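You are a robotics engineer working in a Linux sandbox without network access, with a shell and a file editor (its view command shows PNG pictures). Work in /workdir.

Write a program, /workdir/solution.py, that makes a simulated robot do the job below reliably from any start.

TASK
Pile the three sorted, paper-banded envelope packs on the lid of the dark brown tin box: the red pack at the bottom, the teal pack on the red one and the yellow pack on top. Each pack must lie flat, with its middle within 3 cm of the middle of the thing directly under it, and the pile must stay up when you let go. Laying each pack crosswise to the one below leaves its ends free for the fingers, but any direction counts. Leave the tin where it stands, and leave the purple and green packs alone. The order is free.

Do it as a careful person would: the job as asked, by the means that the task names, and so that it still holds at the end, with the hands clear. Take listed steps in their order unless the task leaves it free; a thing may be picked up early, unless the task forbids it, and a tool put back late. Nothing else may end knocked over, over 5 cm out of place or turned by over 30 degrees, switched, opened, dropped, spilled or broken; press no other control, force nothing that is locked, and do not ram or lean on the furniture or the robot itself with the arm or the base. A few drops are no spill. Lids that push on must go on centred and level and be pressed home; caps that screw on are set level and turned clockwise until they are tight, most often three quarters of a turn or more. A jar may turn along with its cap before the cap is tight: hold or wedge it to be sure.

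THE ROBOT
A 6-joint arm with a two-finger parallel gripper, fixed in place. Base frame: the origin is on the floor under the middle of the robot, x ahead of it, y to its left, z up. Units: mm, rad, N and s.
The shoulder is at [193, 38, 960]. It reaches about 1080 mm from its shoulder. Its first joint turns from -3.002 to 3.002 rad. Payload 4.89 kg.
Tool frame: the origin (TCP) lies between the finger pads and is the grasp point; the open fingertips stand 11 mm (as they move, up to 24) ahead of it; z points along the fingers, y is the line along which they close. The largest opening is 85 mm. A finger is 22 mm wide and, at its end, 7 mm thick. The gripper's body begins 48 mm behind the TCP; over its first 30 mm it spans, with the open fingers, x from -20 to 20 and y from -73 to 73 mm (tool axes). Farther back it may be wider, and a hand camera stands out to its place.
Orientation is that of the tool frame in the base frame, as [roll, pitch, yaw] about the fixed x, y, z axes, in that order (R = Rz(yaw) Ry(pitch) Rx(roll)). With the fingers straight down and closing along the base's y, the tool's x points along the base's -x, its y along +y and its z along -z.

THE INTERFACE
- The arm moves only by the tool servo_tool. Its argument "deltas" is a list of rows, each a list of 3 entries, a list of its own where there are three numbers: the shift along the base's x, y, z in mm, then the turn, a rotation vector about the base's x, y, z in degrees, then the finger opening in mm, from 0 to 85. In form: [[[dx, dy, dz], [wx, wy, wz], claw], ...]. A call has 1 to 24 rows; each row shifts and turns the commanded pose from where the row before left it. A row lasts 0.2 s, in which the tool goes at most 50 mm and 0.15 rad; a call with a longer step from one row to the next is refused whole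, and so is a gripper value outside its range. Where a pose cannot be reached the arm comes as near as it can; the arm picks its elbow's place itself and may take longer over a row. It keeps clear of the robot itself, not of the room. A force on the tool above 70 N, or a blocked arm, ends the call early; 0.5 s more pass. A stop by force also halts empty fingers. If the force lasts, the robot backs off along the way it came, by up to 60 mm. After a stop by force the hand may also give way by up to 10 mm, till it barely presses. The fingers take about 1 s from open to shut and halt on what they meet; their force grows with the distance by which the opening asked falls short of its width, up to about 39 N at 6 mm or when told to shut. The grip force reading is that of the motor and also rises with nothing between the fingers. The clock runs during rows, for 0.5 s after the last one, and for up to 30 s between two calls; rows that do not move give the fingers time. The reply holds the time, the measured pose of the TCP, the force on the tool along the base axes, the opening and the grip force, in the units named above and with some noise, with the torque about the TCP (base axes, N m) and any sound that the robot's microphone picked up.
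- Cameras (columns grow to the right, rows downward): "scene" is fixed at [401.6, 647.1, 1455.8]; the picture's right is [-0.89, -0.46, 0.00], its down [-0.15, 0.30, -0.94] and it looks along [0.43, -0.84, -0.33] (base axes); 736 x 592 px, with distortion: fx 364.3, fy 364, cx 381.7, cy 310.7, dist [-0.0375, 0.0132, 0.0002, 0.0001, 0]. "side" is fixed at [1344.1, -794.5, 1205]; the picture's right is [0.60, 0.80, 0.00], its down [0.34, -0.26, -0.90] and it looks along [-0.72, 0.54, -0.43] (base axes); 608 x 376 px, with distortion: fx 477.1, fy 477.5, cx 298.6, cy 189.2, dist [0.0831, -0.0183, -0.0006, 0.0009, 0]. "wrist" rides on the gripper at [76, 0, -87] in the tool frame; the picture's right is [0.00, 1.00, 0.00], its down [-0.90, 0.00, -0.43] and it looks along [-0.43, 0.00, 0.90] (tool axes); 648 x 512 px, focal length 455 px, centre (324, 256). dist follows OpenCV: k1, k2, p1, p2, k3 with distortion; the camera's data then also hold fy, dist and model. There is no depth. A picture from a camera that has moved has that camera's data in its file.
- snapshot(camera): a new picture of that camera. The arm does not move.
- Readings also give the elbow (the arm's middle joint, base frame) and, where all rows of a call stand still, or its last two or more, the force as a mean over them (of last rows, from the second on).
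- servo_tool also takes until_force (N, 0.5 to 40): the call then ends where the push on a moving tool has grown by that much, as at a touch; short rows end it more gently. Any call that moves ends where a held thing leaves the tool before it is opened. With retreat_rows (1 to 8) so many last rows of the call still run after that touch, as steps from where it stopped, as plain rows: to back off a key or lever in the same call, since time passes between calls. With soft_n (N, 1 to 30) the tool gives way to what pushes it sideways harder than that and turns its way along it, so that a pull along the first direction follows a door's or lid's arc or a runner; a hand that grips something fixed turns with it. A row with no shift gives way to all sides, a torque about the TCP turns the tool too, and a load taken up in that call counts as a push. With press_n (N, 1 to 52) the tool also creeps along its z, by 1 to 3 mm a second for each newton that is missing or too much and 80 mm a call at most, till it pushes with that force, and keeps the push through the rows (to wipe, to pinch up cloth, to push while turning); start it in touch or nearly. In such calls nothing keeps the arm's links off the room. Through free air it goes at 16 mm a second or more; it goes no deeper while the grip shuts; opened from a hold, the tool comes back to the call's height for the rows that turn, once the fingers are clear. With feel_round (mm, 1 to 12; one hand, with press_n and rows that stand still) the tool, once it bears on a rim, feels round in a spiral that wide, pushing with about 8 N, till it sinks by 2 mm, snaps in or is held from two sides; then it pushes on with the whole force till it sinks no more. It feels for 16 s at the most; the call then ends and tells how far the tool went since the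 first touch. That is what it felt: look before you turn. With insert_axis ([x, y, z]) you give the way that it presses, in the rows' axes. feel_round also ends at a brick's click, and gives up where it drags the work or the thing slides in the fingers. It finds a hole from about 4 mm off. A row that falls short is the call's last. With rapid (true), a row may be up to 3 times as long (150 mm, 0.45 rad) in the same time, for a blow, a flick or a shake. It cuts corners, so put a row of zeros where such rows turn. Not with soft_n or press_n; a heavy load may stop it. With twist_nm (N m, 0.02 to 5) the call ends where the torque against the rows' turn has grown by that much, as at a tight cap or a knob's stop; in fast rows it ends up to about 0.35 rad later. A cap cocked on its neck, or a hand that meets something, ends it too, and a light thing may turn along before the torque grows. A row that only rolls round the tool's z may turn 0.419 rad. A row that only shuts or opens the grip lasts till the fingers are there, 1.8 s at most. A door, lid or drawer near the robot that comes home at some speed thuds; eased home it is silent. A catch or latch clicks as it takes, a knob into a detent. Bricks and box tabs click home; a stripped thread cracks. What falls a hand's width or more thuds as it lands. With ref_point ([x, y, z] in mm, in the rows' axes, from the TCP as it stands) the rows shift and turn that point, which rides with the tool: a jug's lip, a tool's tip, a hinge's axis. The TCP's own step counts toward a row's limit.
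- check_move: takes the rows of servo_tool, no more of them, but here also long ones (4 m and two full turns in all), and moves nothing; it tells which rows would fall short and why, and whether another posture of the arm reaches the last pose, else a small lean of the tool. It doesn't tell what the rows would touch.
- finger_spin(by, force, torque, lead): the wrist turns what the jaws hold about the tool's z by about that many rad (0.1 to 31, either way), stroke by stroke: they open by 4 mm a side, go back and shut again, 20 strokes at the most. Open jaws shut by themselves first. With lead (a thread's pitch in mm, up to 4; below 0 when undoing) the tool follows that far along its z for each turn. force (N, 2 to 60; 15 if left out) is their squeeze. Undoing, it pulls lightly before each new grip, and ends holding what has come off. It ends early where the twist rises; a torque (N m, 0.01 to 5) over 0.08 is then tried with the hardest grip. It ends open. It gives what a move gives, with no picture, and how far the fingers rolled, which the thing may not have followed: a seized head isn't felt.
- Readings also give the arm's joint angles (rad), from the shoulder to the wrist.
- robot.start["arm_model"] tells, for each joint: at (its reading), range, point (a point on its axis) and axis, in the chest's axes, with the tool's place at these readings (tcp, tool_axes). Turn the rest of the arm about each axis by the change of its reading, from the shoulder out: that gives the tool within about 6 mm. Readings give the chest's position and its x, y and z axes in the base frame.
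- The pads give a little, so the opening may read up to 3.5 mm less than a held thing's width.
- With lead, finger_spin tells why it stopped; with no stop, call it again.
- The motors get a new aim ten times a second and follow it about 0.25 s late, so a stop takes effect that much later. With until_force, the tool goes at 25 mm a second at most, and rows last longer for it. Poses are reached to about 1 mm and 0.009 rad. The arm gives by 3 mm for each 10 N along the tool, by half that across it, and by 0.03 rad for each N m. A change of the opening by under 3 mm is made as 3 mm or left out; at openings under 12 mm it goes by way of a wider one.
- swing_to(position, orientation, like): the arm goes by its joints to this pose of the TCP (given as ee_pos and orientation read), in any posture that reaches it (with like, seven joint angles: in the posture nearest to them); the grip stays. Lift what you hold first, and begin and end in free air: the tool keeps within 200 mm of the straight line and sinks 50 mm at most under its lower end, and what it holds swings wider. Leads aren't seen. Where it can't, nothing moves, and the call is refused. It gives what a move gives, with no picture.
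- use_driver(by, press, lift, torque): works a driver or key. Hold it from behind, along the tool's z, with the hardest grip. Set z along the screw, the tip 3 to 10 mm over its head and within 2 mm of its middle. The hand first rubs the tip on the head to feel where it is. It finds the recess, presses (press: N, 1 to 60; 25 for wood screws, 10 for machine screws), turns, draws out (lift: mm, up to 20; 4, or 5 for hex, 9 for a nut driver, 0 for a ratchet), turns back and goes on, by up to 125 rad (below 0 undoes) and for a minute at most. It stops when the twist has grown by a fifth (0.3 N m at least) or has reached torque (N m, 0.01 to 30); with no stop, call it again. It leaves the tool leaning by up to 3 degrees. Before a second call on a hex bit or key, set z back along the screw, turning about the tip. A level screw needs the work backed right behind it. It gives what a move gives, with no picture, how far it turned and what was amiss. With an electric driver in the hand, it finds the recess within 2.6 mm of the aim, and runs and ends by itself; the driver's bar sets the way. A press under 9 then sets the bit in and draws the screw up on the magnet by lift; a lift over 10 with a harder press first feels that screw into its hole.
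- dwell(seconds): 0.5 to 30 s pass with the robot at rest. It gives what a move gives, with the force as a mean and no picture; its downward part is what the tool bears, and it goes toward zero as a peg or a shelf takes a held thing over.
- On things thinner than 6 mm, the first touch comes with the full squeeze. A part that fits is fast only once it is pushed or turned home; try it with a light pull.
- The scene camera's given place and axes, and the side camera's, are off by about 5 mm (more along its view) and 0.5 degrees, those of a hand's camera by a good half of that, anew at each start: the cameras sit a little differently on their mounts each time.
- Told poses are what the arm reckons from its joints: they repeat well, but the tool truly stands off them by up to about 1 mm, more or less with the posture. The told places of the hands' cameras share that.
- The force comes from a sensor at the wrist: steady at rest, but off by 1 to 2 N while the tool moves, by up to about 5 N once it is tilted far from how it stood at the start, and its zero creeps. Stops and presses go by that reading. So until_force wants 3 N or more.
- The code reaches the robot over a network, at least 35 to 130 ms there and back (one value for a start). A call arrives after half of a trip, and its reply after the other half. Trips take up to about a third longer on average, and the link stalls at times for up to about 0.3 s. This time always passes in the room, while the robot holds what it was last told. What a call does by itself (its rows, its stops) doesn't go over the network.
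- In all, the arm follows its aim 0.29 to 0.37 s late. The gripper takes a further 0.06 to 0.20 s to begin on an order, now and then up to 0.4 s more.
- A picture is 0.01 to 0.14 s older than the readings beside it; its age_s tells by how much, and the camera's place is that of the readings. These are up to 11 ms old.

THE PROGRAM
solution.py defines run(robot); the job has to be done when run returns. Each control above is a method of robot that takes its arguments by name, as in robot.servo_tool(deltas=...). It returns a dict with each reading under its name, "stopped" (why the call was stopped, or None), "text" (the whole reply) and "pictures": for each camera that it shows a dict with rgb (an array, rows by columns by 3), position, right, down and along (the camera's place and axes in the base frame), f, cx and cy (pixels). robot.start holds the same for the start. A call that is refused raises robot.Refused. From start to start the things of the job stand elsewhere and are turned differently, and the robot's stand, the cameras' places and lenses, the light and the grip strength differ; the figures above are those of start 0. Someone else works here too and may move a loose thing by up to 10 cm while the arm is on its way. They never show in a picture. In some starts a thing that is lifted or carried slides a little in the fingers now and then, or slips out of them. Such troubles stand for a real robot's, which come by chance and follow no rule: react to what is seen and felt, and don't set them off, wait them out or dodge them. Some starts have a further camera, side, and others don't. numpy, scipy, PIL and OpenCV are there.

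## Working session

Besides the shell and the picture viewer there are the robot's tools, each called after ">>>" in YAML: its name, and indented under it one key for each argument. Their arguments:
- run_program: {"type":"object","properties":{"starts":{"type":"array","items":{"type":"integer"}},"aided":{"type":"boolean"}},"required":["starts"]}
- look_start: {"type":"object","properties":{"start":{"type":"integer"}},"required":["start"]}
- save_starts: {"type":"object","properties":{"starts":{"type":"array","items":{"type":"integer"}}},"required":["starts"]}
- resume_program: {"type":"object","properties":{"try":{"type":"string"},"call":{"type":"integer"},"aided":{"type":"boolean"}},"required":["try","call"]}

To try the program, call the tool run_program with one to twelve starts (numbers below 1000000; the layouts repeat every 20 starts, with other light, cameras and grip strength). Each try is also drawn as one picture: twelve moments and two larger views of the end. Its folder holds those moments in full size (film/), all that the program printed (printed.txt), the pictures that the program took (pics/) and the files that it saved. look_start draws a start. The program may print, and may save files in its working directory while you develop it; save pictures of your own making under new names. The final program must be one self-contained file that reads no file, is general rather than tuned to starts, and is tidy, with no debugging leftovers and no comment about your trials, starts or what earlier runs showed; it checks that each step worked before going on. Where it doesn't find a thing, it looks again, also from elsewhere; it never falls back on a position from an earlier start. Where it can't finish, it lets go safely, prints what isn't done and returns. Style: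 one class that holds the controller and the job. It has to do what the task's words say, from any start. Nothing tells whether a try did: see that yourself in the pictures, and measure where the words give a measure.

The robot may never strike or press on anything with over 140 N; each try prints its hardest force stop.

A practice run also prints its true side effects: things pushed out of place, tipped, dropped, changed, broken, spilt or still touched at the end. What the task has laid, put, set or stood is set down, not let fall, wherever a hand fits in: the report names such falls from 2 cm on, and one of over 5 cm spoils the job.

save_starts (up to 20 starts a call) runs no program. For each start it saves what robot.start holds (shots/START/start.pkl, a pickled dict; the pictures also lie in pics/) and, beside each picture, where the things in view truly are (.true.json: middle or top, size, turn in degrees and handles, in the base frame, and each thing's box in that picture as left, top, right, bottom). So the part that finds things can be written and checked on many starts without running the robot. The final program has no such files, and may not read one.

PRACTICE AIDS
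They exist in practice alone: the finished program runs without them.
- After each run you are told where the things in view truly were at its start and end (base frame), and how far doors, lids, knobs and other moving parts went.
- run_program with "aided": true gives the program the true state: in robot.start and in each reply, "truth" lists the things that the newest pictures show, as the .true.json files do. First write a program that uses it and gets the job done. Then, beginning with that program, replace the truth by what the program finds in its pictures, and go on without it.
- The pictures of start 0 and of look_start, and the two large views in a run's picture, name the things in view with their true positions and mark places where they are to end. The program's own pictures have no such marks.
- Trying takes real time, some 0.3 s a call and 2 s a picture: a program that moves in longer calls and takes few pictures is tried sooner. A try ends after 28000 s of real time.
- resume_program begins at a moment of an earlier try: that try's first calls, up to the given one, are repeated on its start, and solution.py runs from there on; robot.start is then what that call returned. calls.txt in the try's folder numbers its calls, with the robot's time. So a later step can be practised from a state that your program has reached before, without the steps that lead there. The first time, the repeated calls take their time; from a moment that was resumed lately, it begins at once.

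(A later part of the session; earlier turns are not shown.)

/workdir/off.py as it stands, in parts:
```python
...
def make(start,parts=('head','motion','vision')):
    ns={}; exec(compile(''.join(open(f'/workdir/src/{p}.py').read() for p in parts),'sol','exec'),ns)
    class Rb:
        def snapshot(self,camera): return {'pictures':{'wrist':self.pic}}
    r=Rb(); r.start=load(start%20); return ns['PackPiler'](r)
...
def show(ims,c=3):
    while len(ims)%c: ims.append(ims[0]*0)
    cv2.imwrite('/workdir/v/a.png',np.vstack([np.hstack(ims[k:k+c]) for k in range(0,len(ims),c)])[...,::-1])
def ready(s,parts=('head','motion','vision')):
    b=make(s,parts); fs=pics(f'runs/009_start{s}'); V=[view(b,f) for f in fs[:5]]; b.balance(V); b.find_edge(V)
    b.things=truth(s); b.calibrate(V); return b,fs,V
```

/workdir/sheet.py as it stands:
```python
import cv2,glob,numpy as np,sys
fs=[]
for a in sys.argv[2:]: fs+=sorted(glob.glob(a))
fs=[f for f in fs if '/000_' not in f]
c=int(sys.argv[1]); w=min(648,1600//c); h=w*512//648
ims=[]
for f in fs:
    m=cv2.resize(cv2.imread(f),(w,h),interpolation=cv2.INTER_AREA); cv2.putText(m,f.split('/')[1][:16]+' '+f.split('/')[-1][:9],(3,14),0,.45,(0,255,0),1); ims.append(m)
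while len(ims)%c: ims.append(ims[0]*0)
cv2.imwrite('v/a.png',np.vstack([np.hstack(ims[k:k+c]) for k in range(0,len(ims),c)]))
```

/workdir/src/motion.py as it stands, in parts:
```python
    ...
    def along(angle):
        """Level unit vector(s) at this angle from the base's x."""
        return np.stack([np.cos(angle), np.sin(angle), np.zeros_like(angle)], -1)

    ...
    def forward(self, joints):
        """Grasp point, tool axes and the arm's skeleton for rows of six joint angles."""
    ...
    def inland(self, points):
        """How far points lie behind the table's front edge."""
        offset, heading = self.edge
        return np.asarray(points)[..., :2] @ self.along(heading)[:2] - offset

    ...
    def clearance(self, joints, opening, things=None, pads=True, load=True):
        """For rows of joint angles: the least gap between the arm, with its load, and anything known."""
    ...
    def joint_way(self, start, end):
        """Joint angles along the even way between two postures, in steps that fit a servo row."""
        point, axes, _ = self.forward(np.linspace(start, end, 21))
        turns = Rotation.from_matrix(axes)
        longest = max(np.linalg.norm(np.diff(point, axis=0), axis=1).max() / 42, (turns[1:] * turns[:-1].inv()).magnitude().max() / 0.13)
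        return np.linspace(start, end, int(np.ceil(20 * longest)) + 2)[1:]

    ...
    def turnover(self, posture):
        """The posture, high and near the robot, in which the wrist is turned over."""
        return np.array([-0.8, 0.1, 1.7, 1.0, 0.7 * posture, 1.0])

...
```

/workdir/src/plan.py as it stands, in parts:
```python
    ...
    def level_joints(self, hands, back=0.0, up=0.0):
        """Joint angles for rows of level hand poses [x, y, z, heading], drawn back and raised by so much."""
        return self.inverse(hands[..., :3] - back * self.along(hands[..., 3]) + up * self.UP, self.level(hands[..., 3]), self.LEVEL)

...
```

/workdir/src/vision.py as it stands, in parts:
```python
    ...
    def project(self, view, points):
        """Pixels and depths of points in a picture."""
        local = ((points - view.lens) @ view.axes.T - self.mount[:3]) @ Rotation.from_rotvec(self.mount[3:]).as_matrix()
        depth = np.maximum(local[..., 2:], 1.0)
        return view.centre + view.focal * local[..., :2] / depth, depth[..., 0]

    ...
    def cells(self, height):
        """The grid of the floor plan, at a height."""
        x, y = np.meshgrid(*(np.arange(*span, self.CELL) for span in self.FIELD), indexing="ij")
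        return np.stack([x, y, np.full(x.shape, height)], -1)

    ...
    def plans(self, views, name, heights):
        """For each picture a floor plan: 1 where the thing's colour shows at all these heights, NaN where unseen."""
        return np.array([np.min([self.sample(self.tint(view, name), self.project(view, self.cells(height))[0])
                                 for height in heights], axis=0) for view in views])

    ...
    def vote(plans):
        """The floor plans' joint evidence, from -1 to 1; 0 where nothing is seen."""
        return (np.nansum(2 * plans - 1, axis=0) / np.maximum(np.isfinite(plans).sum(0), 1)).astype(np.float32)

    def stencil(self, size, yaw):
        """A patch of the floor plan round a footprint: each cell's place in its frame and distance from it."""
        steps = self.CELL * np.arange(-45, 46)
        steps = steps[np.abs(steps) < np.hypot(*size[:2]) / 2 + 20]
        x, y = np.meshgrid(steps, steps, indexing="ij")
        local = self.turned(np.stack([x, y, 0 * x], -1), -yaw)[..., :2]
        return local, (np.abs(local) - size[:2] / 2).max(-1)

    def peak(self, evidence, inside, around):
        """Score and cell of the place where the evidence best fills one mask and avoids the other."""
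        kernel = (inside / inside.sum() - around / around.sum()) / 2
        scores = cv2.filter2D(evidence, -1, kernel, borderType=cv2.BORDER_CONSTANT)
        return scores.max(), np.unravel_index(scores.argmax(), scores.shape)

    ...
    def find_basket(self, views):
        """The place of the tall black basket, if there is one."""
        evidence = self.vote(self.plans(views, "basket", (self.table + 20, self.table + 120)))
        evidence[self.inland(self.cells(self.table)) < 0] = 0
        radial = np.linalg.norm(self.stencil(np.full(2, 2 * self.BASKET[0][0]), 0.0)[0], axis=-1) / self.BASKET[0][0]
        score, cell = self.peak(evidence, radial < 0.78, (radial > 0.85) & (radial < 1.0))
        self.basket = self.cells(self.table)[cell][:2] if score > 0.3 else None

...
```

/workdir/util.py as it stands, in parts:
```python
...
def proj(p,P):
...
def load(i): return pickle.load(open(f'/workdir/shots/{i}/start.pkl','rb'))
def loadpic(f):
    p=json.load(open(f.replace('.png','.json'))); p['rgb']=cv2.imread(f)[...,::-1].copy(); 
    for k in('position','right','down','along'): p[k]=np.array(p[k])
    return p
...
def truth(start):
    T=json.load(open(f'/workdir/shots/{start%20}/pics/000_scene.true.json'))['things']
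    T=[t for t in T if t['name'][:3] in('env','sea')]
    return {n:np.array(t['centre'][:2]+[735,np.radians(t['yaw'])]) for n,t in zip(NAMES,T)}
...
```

View /workdir/runs/011_start0/film.png

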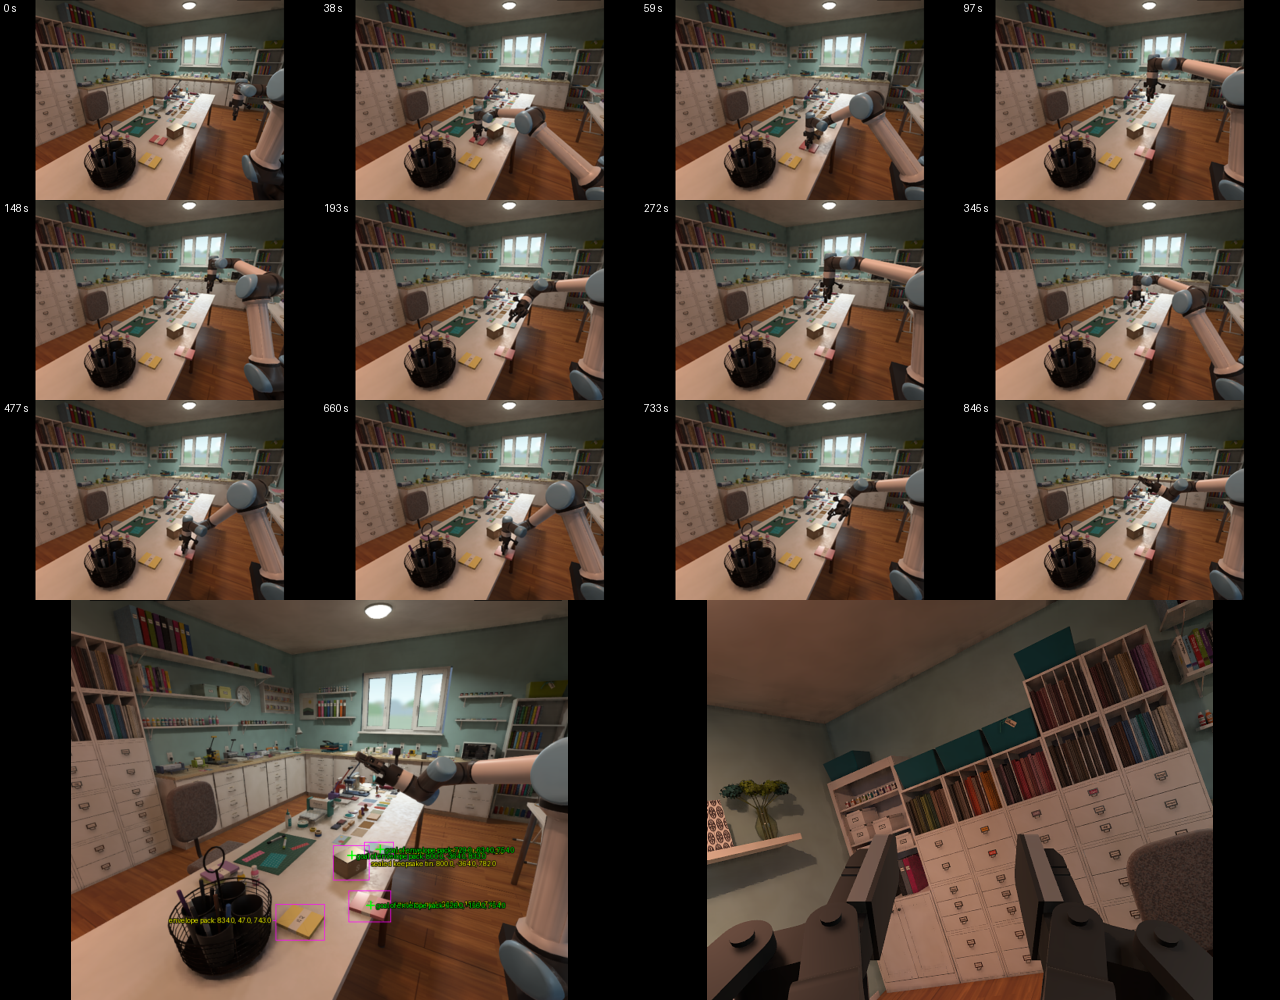

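```bash
cd /workdir && ls runs/011_start0/state* | head; cat >> off.py <<'EOF'
import pickle
ALL=('head','motion','vision','look','plan','job')
def state(f,s=0):
    b=make(s,ALL); st=pickle.load(open(f,'rb')); b.__dict__.update(st); return b
EOF
cat > t10.py <<'EOF'
from off import *
np.set_printoptions(precision=1,suppress=True,linewidth=220)
b=state('runs/011_start0/state_050_pinch.pkl'); b.opening=44
hand=np.array([557.2,-110.9,742.8,np.radians(-37.5)])
g=b.level_joints(hand,55)[0]; s=b.turnover(-1)
print(b.clearance(np.array([s,g]),44))
w=b.joint_way(s,g); print(b.clearance(w,44)); print(b.forward(w)[0].T)
for rise in (60,130,220):
    m=b.level_joints(hand,55,rise)[0]; print(rise,m)
    if np.isfinite(m[0]):
        w=np.vstack([b.joint_way(s,m),b.joint_way(m,g)]); print(b.clearance(w,44))
EOF
python3 t10.py
```

```text
runs/011_start0/state_000_survey.pkl
runs/011_start0/state_015_look.pkl
runs/011_start0/state_018_bring_to_edge.pkl
runs/011_start0/state_018_slide.pkl
runs/011_start0/state_050_pinch.pkl
runs/011_start0/state_052_back_off.pkl
runs/011_start0/state_053_survey.pkl
runs/011_start0/state_070_look.pkl
runs/011_start0/state_073_bring_to_edge.pkl
runs/011_start0/state_073_slide.pkl
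[61.2 28.1]
[62.1 63.1 64.1 65.1 66.2 67.3 68.5 69.7 70.2 70.2 70.2 62.4 33.8  7.6 -5.4 -7.5 -4.7 -3.4 28.1]
[[ 723.   733.1  741.   746.5  749.4  749.7  747.2  742.   733.9  723.   709.3  692.8  673.7  652.2  628.3  602.2  574.2  544.6  513.6]
 [-214.8 -215.4 -214.  -210.9 -206.2 -200.  -192.5 -184.  -174.5 -164.4 -153.8 -142.9 -132.1 -121.4 -111.1 -101.4  -92.5  -84.4  -77.4]
 [1297.4 1263.  1227.5 1191.5 1154.9 1118.3 1081.7 1045.5 1009.9  975.3  941.8  909.7  879.2  850.6  824.1  800.   778.2  759.1  742.8]]
60 [-0.3  0.7  2.5  1.6 -2.   1.6]
[62.2 63.3 64.4 65.6 66.8 68.1 69.4 70.2 70.2 70.2 70.2 70.2 52.  37.5 32.9 36.1 34.1 22.5 21.5 28.1]
130 [-0.3  0.4  2.6  1.4 -2.   1.6]
[62.3 63.4 64.6 65.9 67.2 68.6 70.  70.2 70.2 70.2 70.2 70.2 70.2 70.2 68.9 63.1 63.1 46.9 24.6 18.2 28.1]
220 [-0.3  0.   2.5  1.  -2.   1.6]
[62.4 63.6 64.9 66.3 67.7 69.2 70.2 70.2 70.2 70.2 70.2 70.2 70.2 69.4 63.1 63.1 63.1 63.1 53.5 26.6 13.4 28.1]
```

```bash
cd /workdir && python3 - <<'EOF'
from util import *
np.set_printoptions(precision=0,suppress=True,linewidth=200)
for s in range(20):
    t=truth(s); print(s,*[f"{n} {t[n][:2]}" for n in ('tin','red','teal','yellow')],round(np.degrees(t['tin'][3])))
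EOF
python3 sheet.py 3 'runs/009_start31/pics/00[3-5]_wrist.png' 'runs/009_start34/pics/00[3-5]_wrist.png'; ls runs/009_start31/pics
```

```text
0 tin [ 800. -364.] red [ 905. -206.] teal [ 729. -634.] yellow [834.  47.] -111
1 tin [ 865. -192.] red [863.  87.] teal [ 728. -370.] yellow [675. 259.] -129
2 tin [ 725. -379.] red [ 833. -182.] teal [ 747. -601.] yellow [805. -11.] -19
3 tin [ 621. -253.] red [680. -57.] teal [ 815. -336.] yellow [652. 190.] -90
4 tin [ 811. -349.] red [ 868. -177.] teal [ 787. -615.] yellow [672. -62.] -153
5 tin [ 886. -216.] red [753. -74.] teal [ 651. -317.] yellow [737. 204.] -162
6 tin [ 898. -356.] red [ 814. -198.] teal [ 850. -671.] yellow [661. -67.] -168
7 tin [829. -87.] red [730.  89.] teal [ 848. -265.] yellow [747. 225.] 145
8 tin [ 729. -352.] red [ 795. -145.] teal [ 672. -582.] yellow [686.  66.] 32
9 tin [ 723. -242.] red [866. -35.] teal [ 770. -439.] yellow [723. 204.] -40
10 tin [ 879. -245.] red [772. -51.] teal [ 700. -311.] yellow [691. 205.] -170
11 tin [ 825. -246.] red [705. -49.] teal [ 949. -433.] yellow [902.  68.] -160
12 tin [ 750. -357.] red [ 661. -192.] teal [ 655. -508.] yellow [765.  34.] 162
13 tin [ 713. -451.] red [ 813. -266.] teal [ 673. -679.] yellow [709. -81.] 159
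14 tin [ 774. -161.] red [662.  -7.] teal [ 702. -317.] yellow [850.  98.] 24
15 tin [859. -91.] red [796.  66.] teal [ 920. -383.] yellow [768. 234.] -77
16 tin [ 672. -399.] red [ 828. -127.] teal [ 843. -506.] yellow [722.   7.] 127
17 tin [ 818. -186.] red [724. -29.] teal [ 855. -350.] yellow [733. 251.] -32
18 tin [ 852. -370.] red [ 663. -262.] teal [ 741. -527.] yellow [ 830. -154.] 110
19 tin [ 797. -145.] red [711.  71.] teal [ 738. -292.] yellow [740. 339.] -28
000_scene.json
000_scene.png
000_side.json
000_side.png
000_wrist.json
000_wrist.png
003_wrist.json
003_wrist.png
006_wrist.json
006_wrist.png
008_wrist.json
008_wrist.png
011_wrist.json
011_wrist.png
013_wrist.json
013_wrist.png
016_wrist.json
016_wrist.png
019_wrist.json
019_wrist.png
021_wrist.json
021_wrist.png
024_wrist.json
024_wrist.png
031_wrist.json
031_wrist.png
033_wrist.json
033_wrist.png
```

View /workdir/v/a.png

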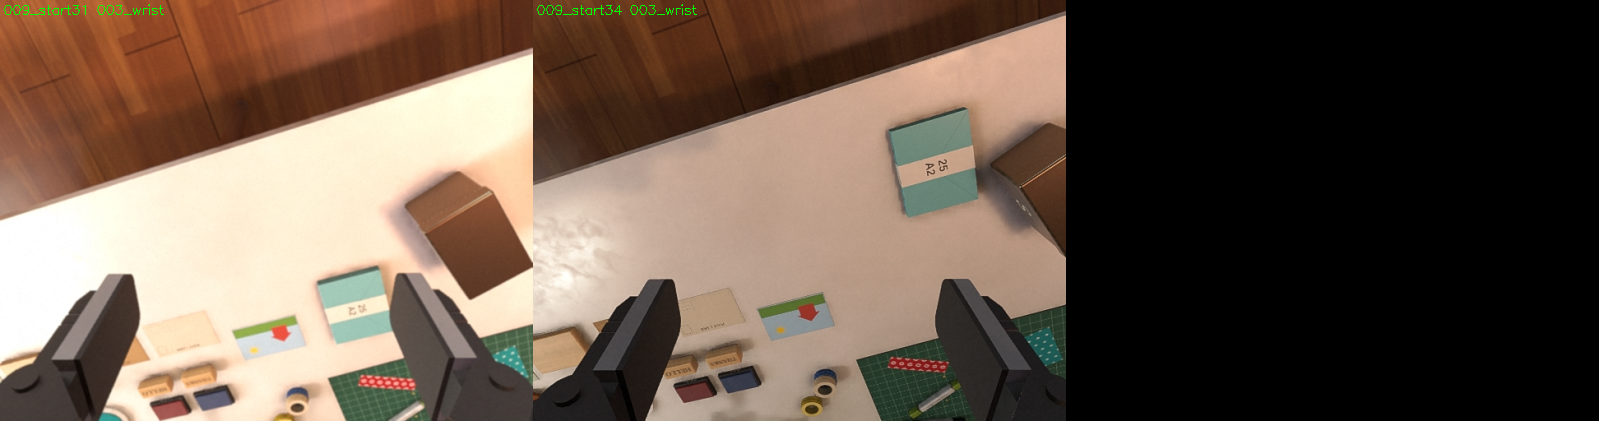

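```bash
cd /workdir && ls runs/009_start34/pics | tr '\n' ' '; python3 - <<'EOF'
from off import *
ims=[]
for s in (31,34):
    b,fs,V=ready(s); b.find_basket(V); print(s,b.basket,b.table)
    for v in V[2:5]:
        m=np.ascontiguousarray((255*(v.rgb/255.)**.6).astype('u1'))
        for (r,h,col) in ((170,225,(255,0,0)),(170,0,(0,255,0)),(60,400,(0,255,255))):
            P=np.append(b.basket,735+h)+r*b.along(np.linspace(0,6.28,90))
            for p in b.project(v,P)[0]: cv2.circle(m,tuple(p.astype(int)),1,col,-1)
        ims.append(m)
show(ims)
EOF
```

```text
000_scene.json 000_scene.png 000_side.json 000_side.png 000_wrist.json 000_wrist.png 003_wrist.json 003_wrist.png 006_wrist.json 006_wrist.png 008_wrist.json 008_wrist.png 011_wrist.json 011_wrist.png 013_wrist.json 013_wrist.png 016_wrist.json 016_wrist.png 018_wrist.json 018_wrist.png 020_wrist.json 020_wrist.png 023_wrist.json 023_wrist.png 028_wrist.json 028_wrist.png 031_wrist.json 031_wrist.png 31 [1008.  260.] 731.3559565957864
34 [944. 260.] 733.115536836172
```

View /workdir/v/a.png

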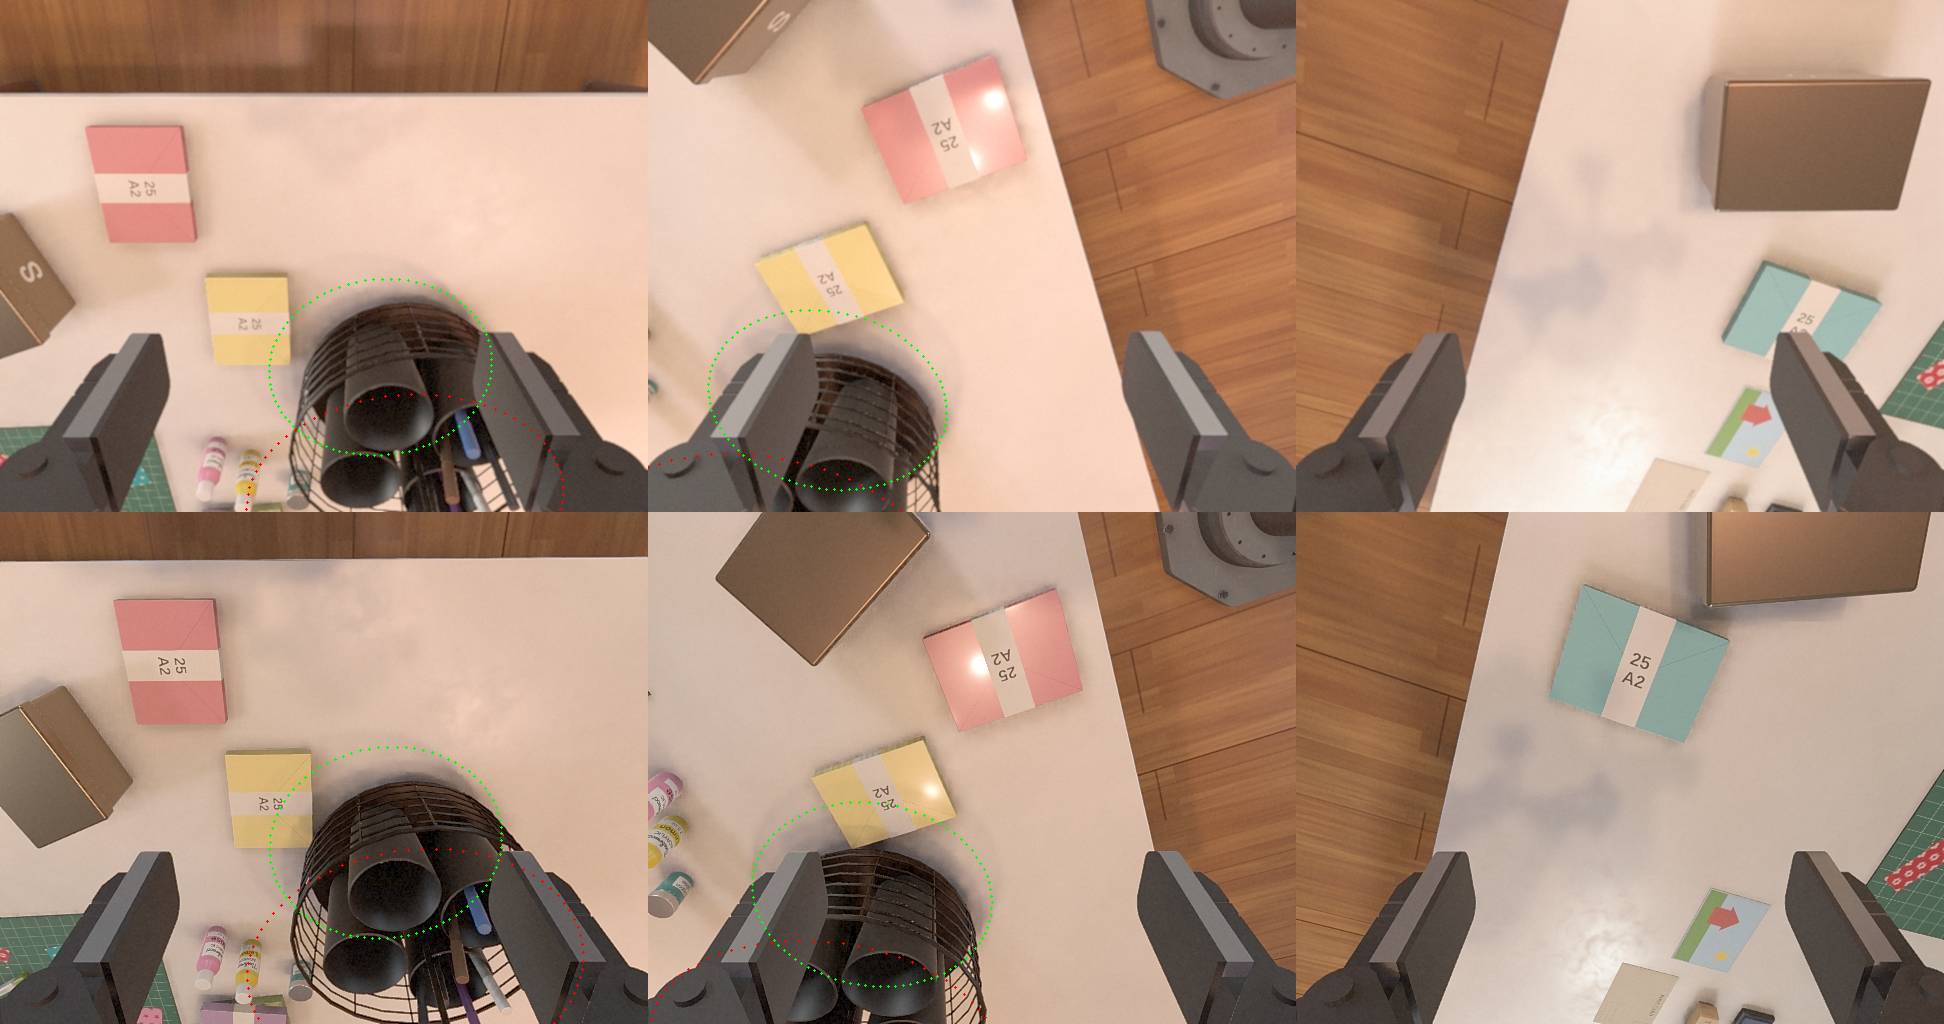

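```bash
cd /workdir && cat > t11.py <<'EOF'
from off import *
import sys
ims=[]
circ=eval(sys.argv[1])
for s,c in ((31,eval(sys.argv[2])),(34,eval(sys.argv[3]))):
    b,fs,V=ready(s); b.learn=0
    e=735-b.table; b.table+=e; b.mount[:3]-=e*np.array([0,-.43,.9])
    cols=[(0,255,0),(255,0,0),(0,255,255),(255,255,0)]
    for k,v in enumerate(V[2:4]+[None]):
        if v is None:
            p=loadpic(f'runs/009_start{s}/pics/000_scene.png'); rgb=p['rgb']; pr=lambda P:np.stack(util.proj(p,P),-1)
        else: rgb=v.rgb; pr=lambda P:b.project(v,P)[0]
        z=4
        m=cv2.resize(np.ascontiguousarray((255*(rgb/255.)**.5).astype('u1')),None,fx=z,fy=z,interpolation=cv2.INTER_CUBIC)
        for (r,h),col in zip(circ,cols):
            P=np.append(c,735+h)+r*b.along(np.linspace(0,6.28,90))
            for q in pr(P): cv2.circle(m,tuple((z*q+1.5).astype(int)),3,col,-1)
        cc=pr(np.append(c,735+(60 if v else 150))[None])[0]*z; h=560 if v else 460
        ims.append(cv2.resize(cv2.getRectSubPix(m,(2*h,2*h),tuple(map(float,cc))),(640,640),interpolation=cv2.INTER_AREA))
show(ims)
EOF
python3 t11.py '((125,15),(150,140))' '(1005,280)' '(950,280)'
```

```text
(no output)
```

View /workdir/v/a.png

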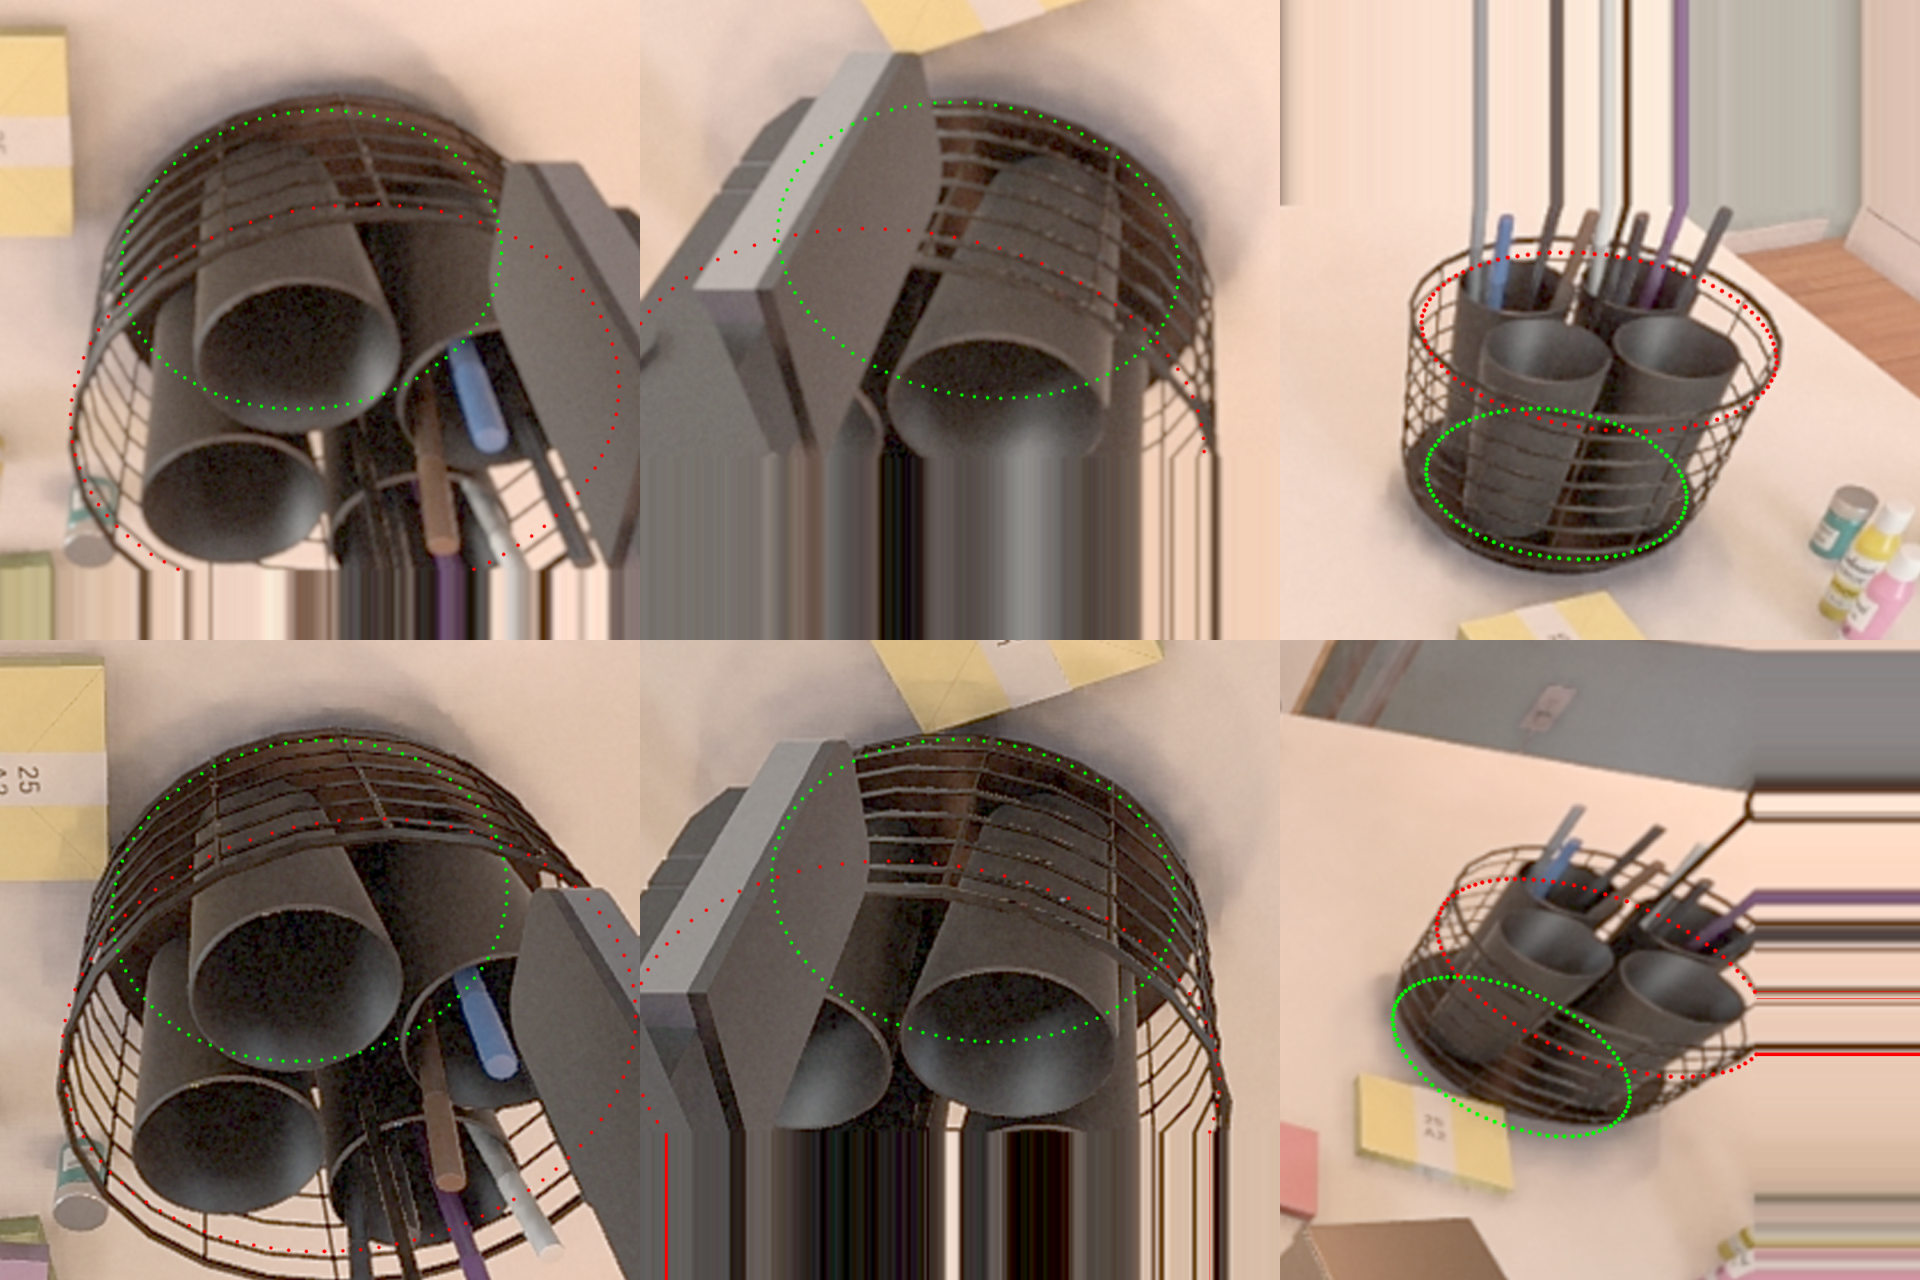

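```bash
cd /workdir && cat > t12.py <<'EOF'
from off import *
import sys
ims=[]
for s in (21,23,26,27,31,34):
    b,fs,V=ready(s)
    res=[]
    for hs,ri,r0,r1 in (((20,120),133,145,170),((15,140),132,142,165),((15,),132,140,160),((15,80),135,140,150),((15,140),140,140,155)):
        ev=b.vote(b.plans(V,'basket',[b.table+h for h in hs])); ev[b.inland(b.cells(b.table))<0]=0
        radial=np.linalg.norm(b.stencil(np.full(2,340.),0.)[0],axis=-1)
        sc,cell=b.peak(ev,radial<ri,(radial>r0)&(radial<r1)); c=b.cells(0)[cell][:2]; res.append((round(float(sc),2),*c.tolist()))
    print(s,round(b.edge[0]),res)
    ev=b.vote(b.plans(V,'basket',[b.table+15,b.table+140]))
    ims.append(cv2.resize(np.dstack([(127+127*ev[80:,190:])]*3).astype('u1'),None,fx=3,fy=3,interpolation=0))
show(ims)
EOF
python3 t12.py
```

```text
21 598 [(0.52, 1004.0, 260.0), (0.57, 1000.0, 256.0), (0.44, 892.0, -184.0), (0.47, 984.0, 276.0), (0.49, 996.0, 256.0)]
23 546 [(0.62, 952.0, 228.0), (0.6, 952.0, 224.0), (0.43, 944.0, 224.0), (0.45, 944.0, 228.0), (0.54, 948.0, 232.0)]
26 597 [(0.61, 1004.0, 232.0), (0.63, 1004.0, 220.0), (0.46, 992.0, 224.0), (0.47, 992.0, 232.0), (0.55, 1000.0, 232.0)]
27 594 [(0.57, 1004.0, 228.0), (0.62, 1000.0, 220.0), (0.44, 992.0, 220.0), (0.45, 992.0, 232.0), (0.54, 996.0, 232.0)]
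31 601 [(0.54, 1008.0, 260.0), (0.57, 1004.0, 264.0), (0.42, 992.0, 272.0), (0.51, 992.0, 276.0), (0.49, 1004.0, 260.0)]
34 550 [(0.52, 948.0, 260.0), (0.52, 952.0, 248.0), (0.42, 936.0, 268.0), (0.45, 940.0, 276.0), (0.44, 948.0, 248.0)]
```

View /workdir/v/a.png

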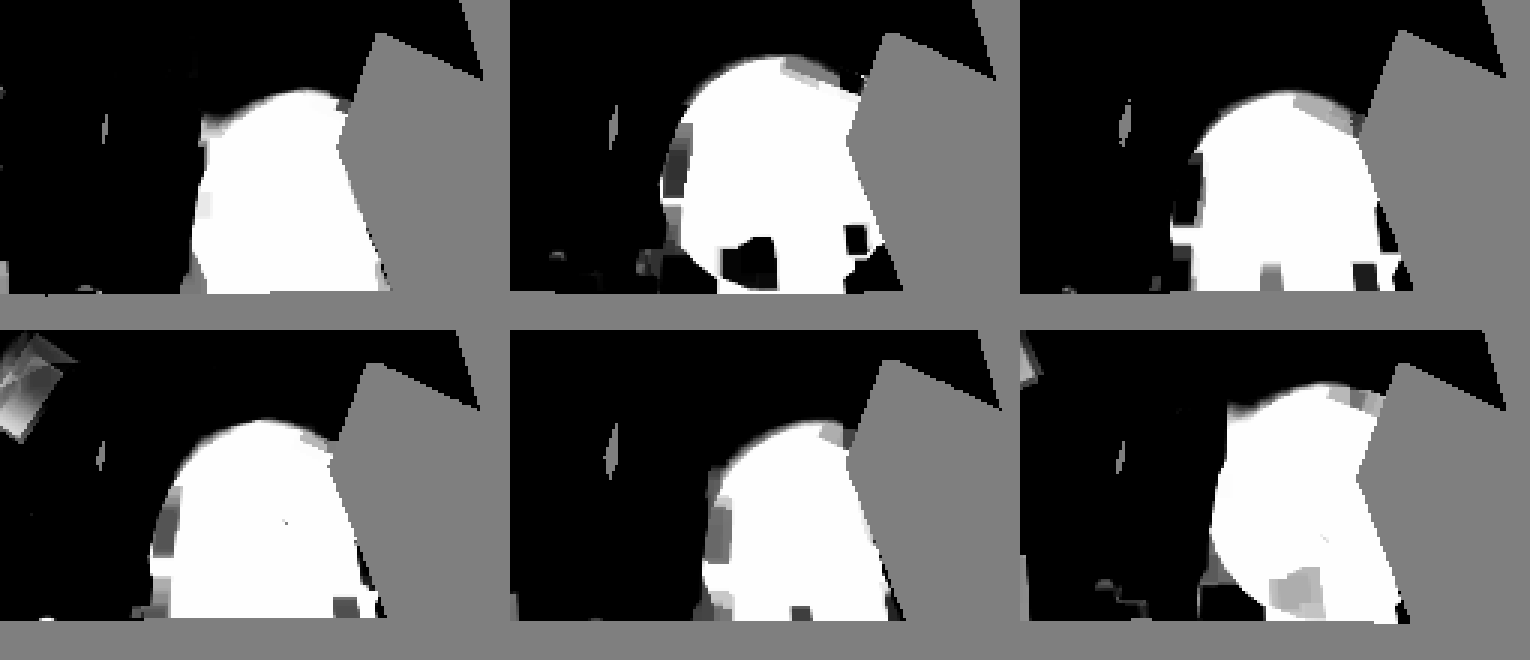

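```bash
cd /workdir && cat > t12.py <<'EOF'
from off import *
import sys
ims=[]
for s in (21,23,26,27,31,34):
    b,fs,V=ready(s)
    res=[]
    for hs,ri,r1,ang in (((15,140),135,160,210),((15,110),135,160,210),((15,110),135,150,210),((15,110),135,170,200),((15,110),135,170,180)):
        ev=b.vote(b.plans(V,'basket',[b.table+h for h in hs])); ev[b.inland(b.cells(b.table))<0]=0
        loc=b.stencil(np.full(2,340.),0.)[0]; radial=np.linalg.norm(loc,axis=-1); near=loc@b.along(np.radians(ang))[:2]>0.4*radial
        sc,cell=b.peak(ev,(radial<ri)&near,(radial>ri)&(radial<r1)&near); c=b.cells(0)[cell][:2]; res.append((round(float(sc),2),*c.tolist()))
    print(s,round(b.edge[0]),res)
    ev=b.vote(b.plans(V,'basket',[b.table+15]))
    ims.append(cv2.resize(np.dstack([(127+127*ev[80:,190:])]*3).astype('u1'),None,fx=3,fy=3,interpolation=0))
show(ims)
EOF
python3 t12.py
```

```text
21 598 [(0.84, 992.0, 276.0), (0.88, 992.0, 276.0), (0.85, 988.0, 276.0), (0.89, 992.0, 280.0), (0.81, 992.0, 272.0)]
23 546 [(0.86, 944.0, 232.0), (0.89, 944.0, 228.0), (0.87, 944.0, 228.0), (0.91, 944.0, 232.0), (0.89, 944.0, 232.0)]
26 597 [(0.87, 992.0, 236.0), (0.9, 992.0, 232.0), (0.89, 992.0, 232.0), (0.91, 992.0, 236.0), (0.88, 996.0, 232.0)]
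27 594 [(0.9, 992.0, 232.0), (0.92, 992.0, 232.0), (0.9, 992.0, 228.0), (0.94, 992.0, 232.0), (0.89, 992.0, 232.0)]
31 601 [(0.81, 992.0, 276.0), (0.88, 992.0, 276.0), (0.87, 992.0, 276.0), (0.87, 996.0, 276.0), (0.78, 996.0, 276.0)]
34 550 [(0.85, 940.0, 276.0), (0.87, 940.0, 276.0), (0.84, 940.0, 272.0), (0.86, 944.0, 276.0), (0.78, 940.0, 272.0)]
```

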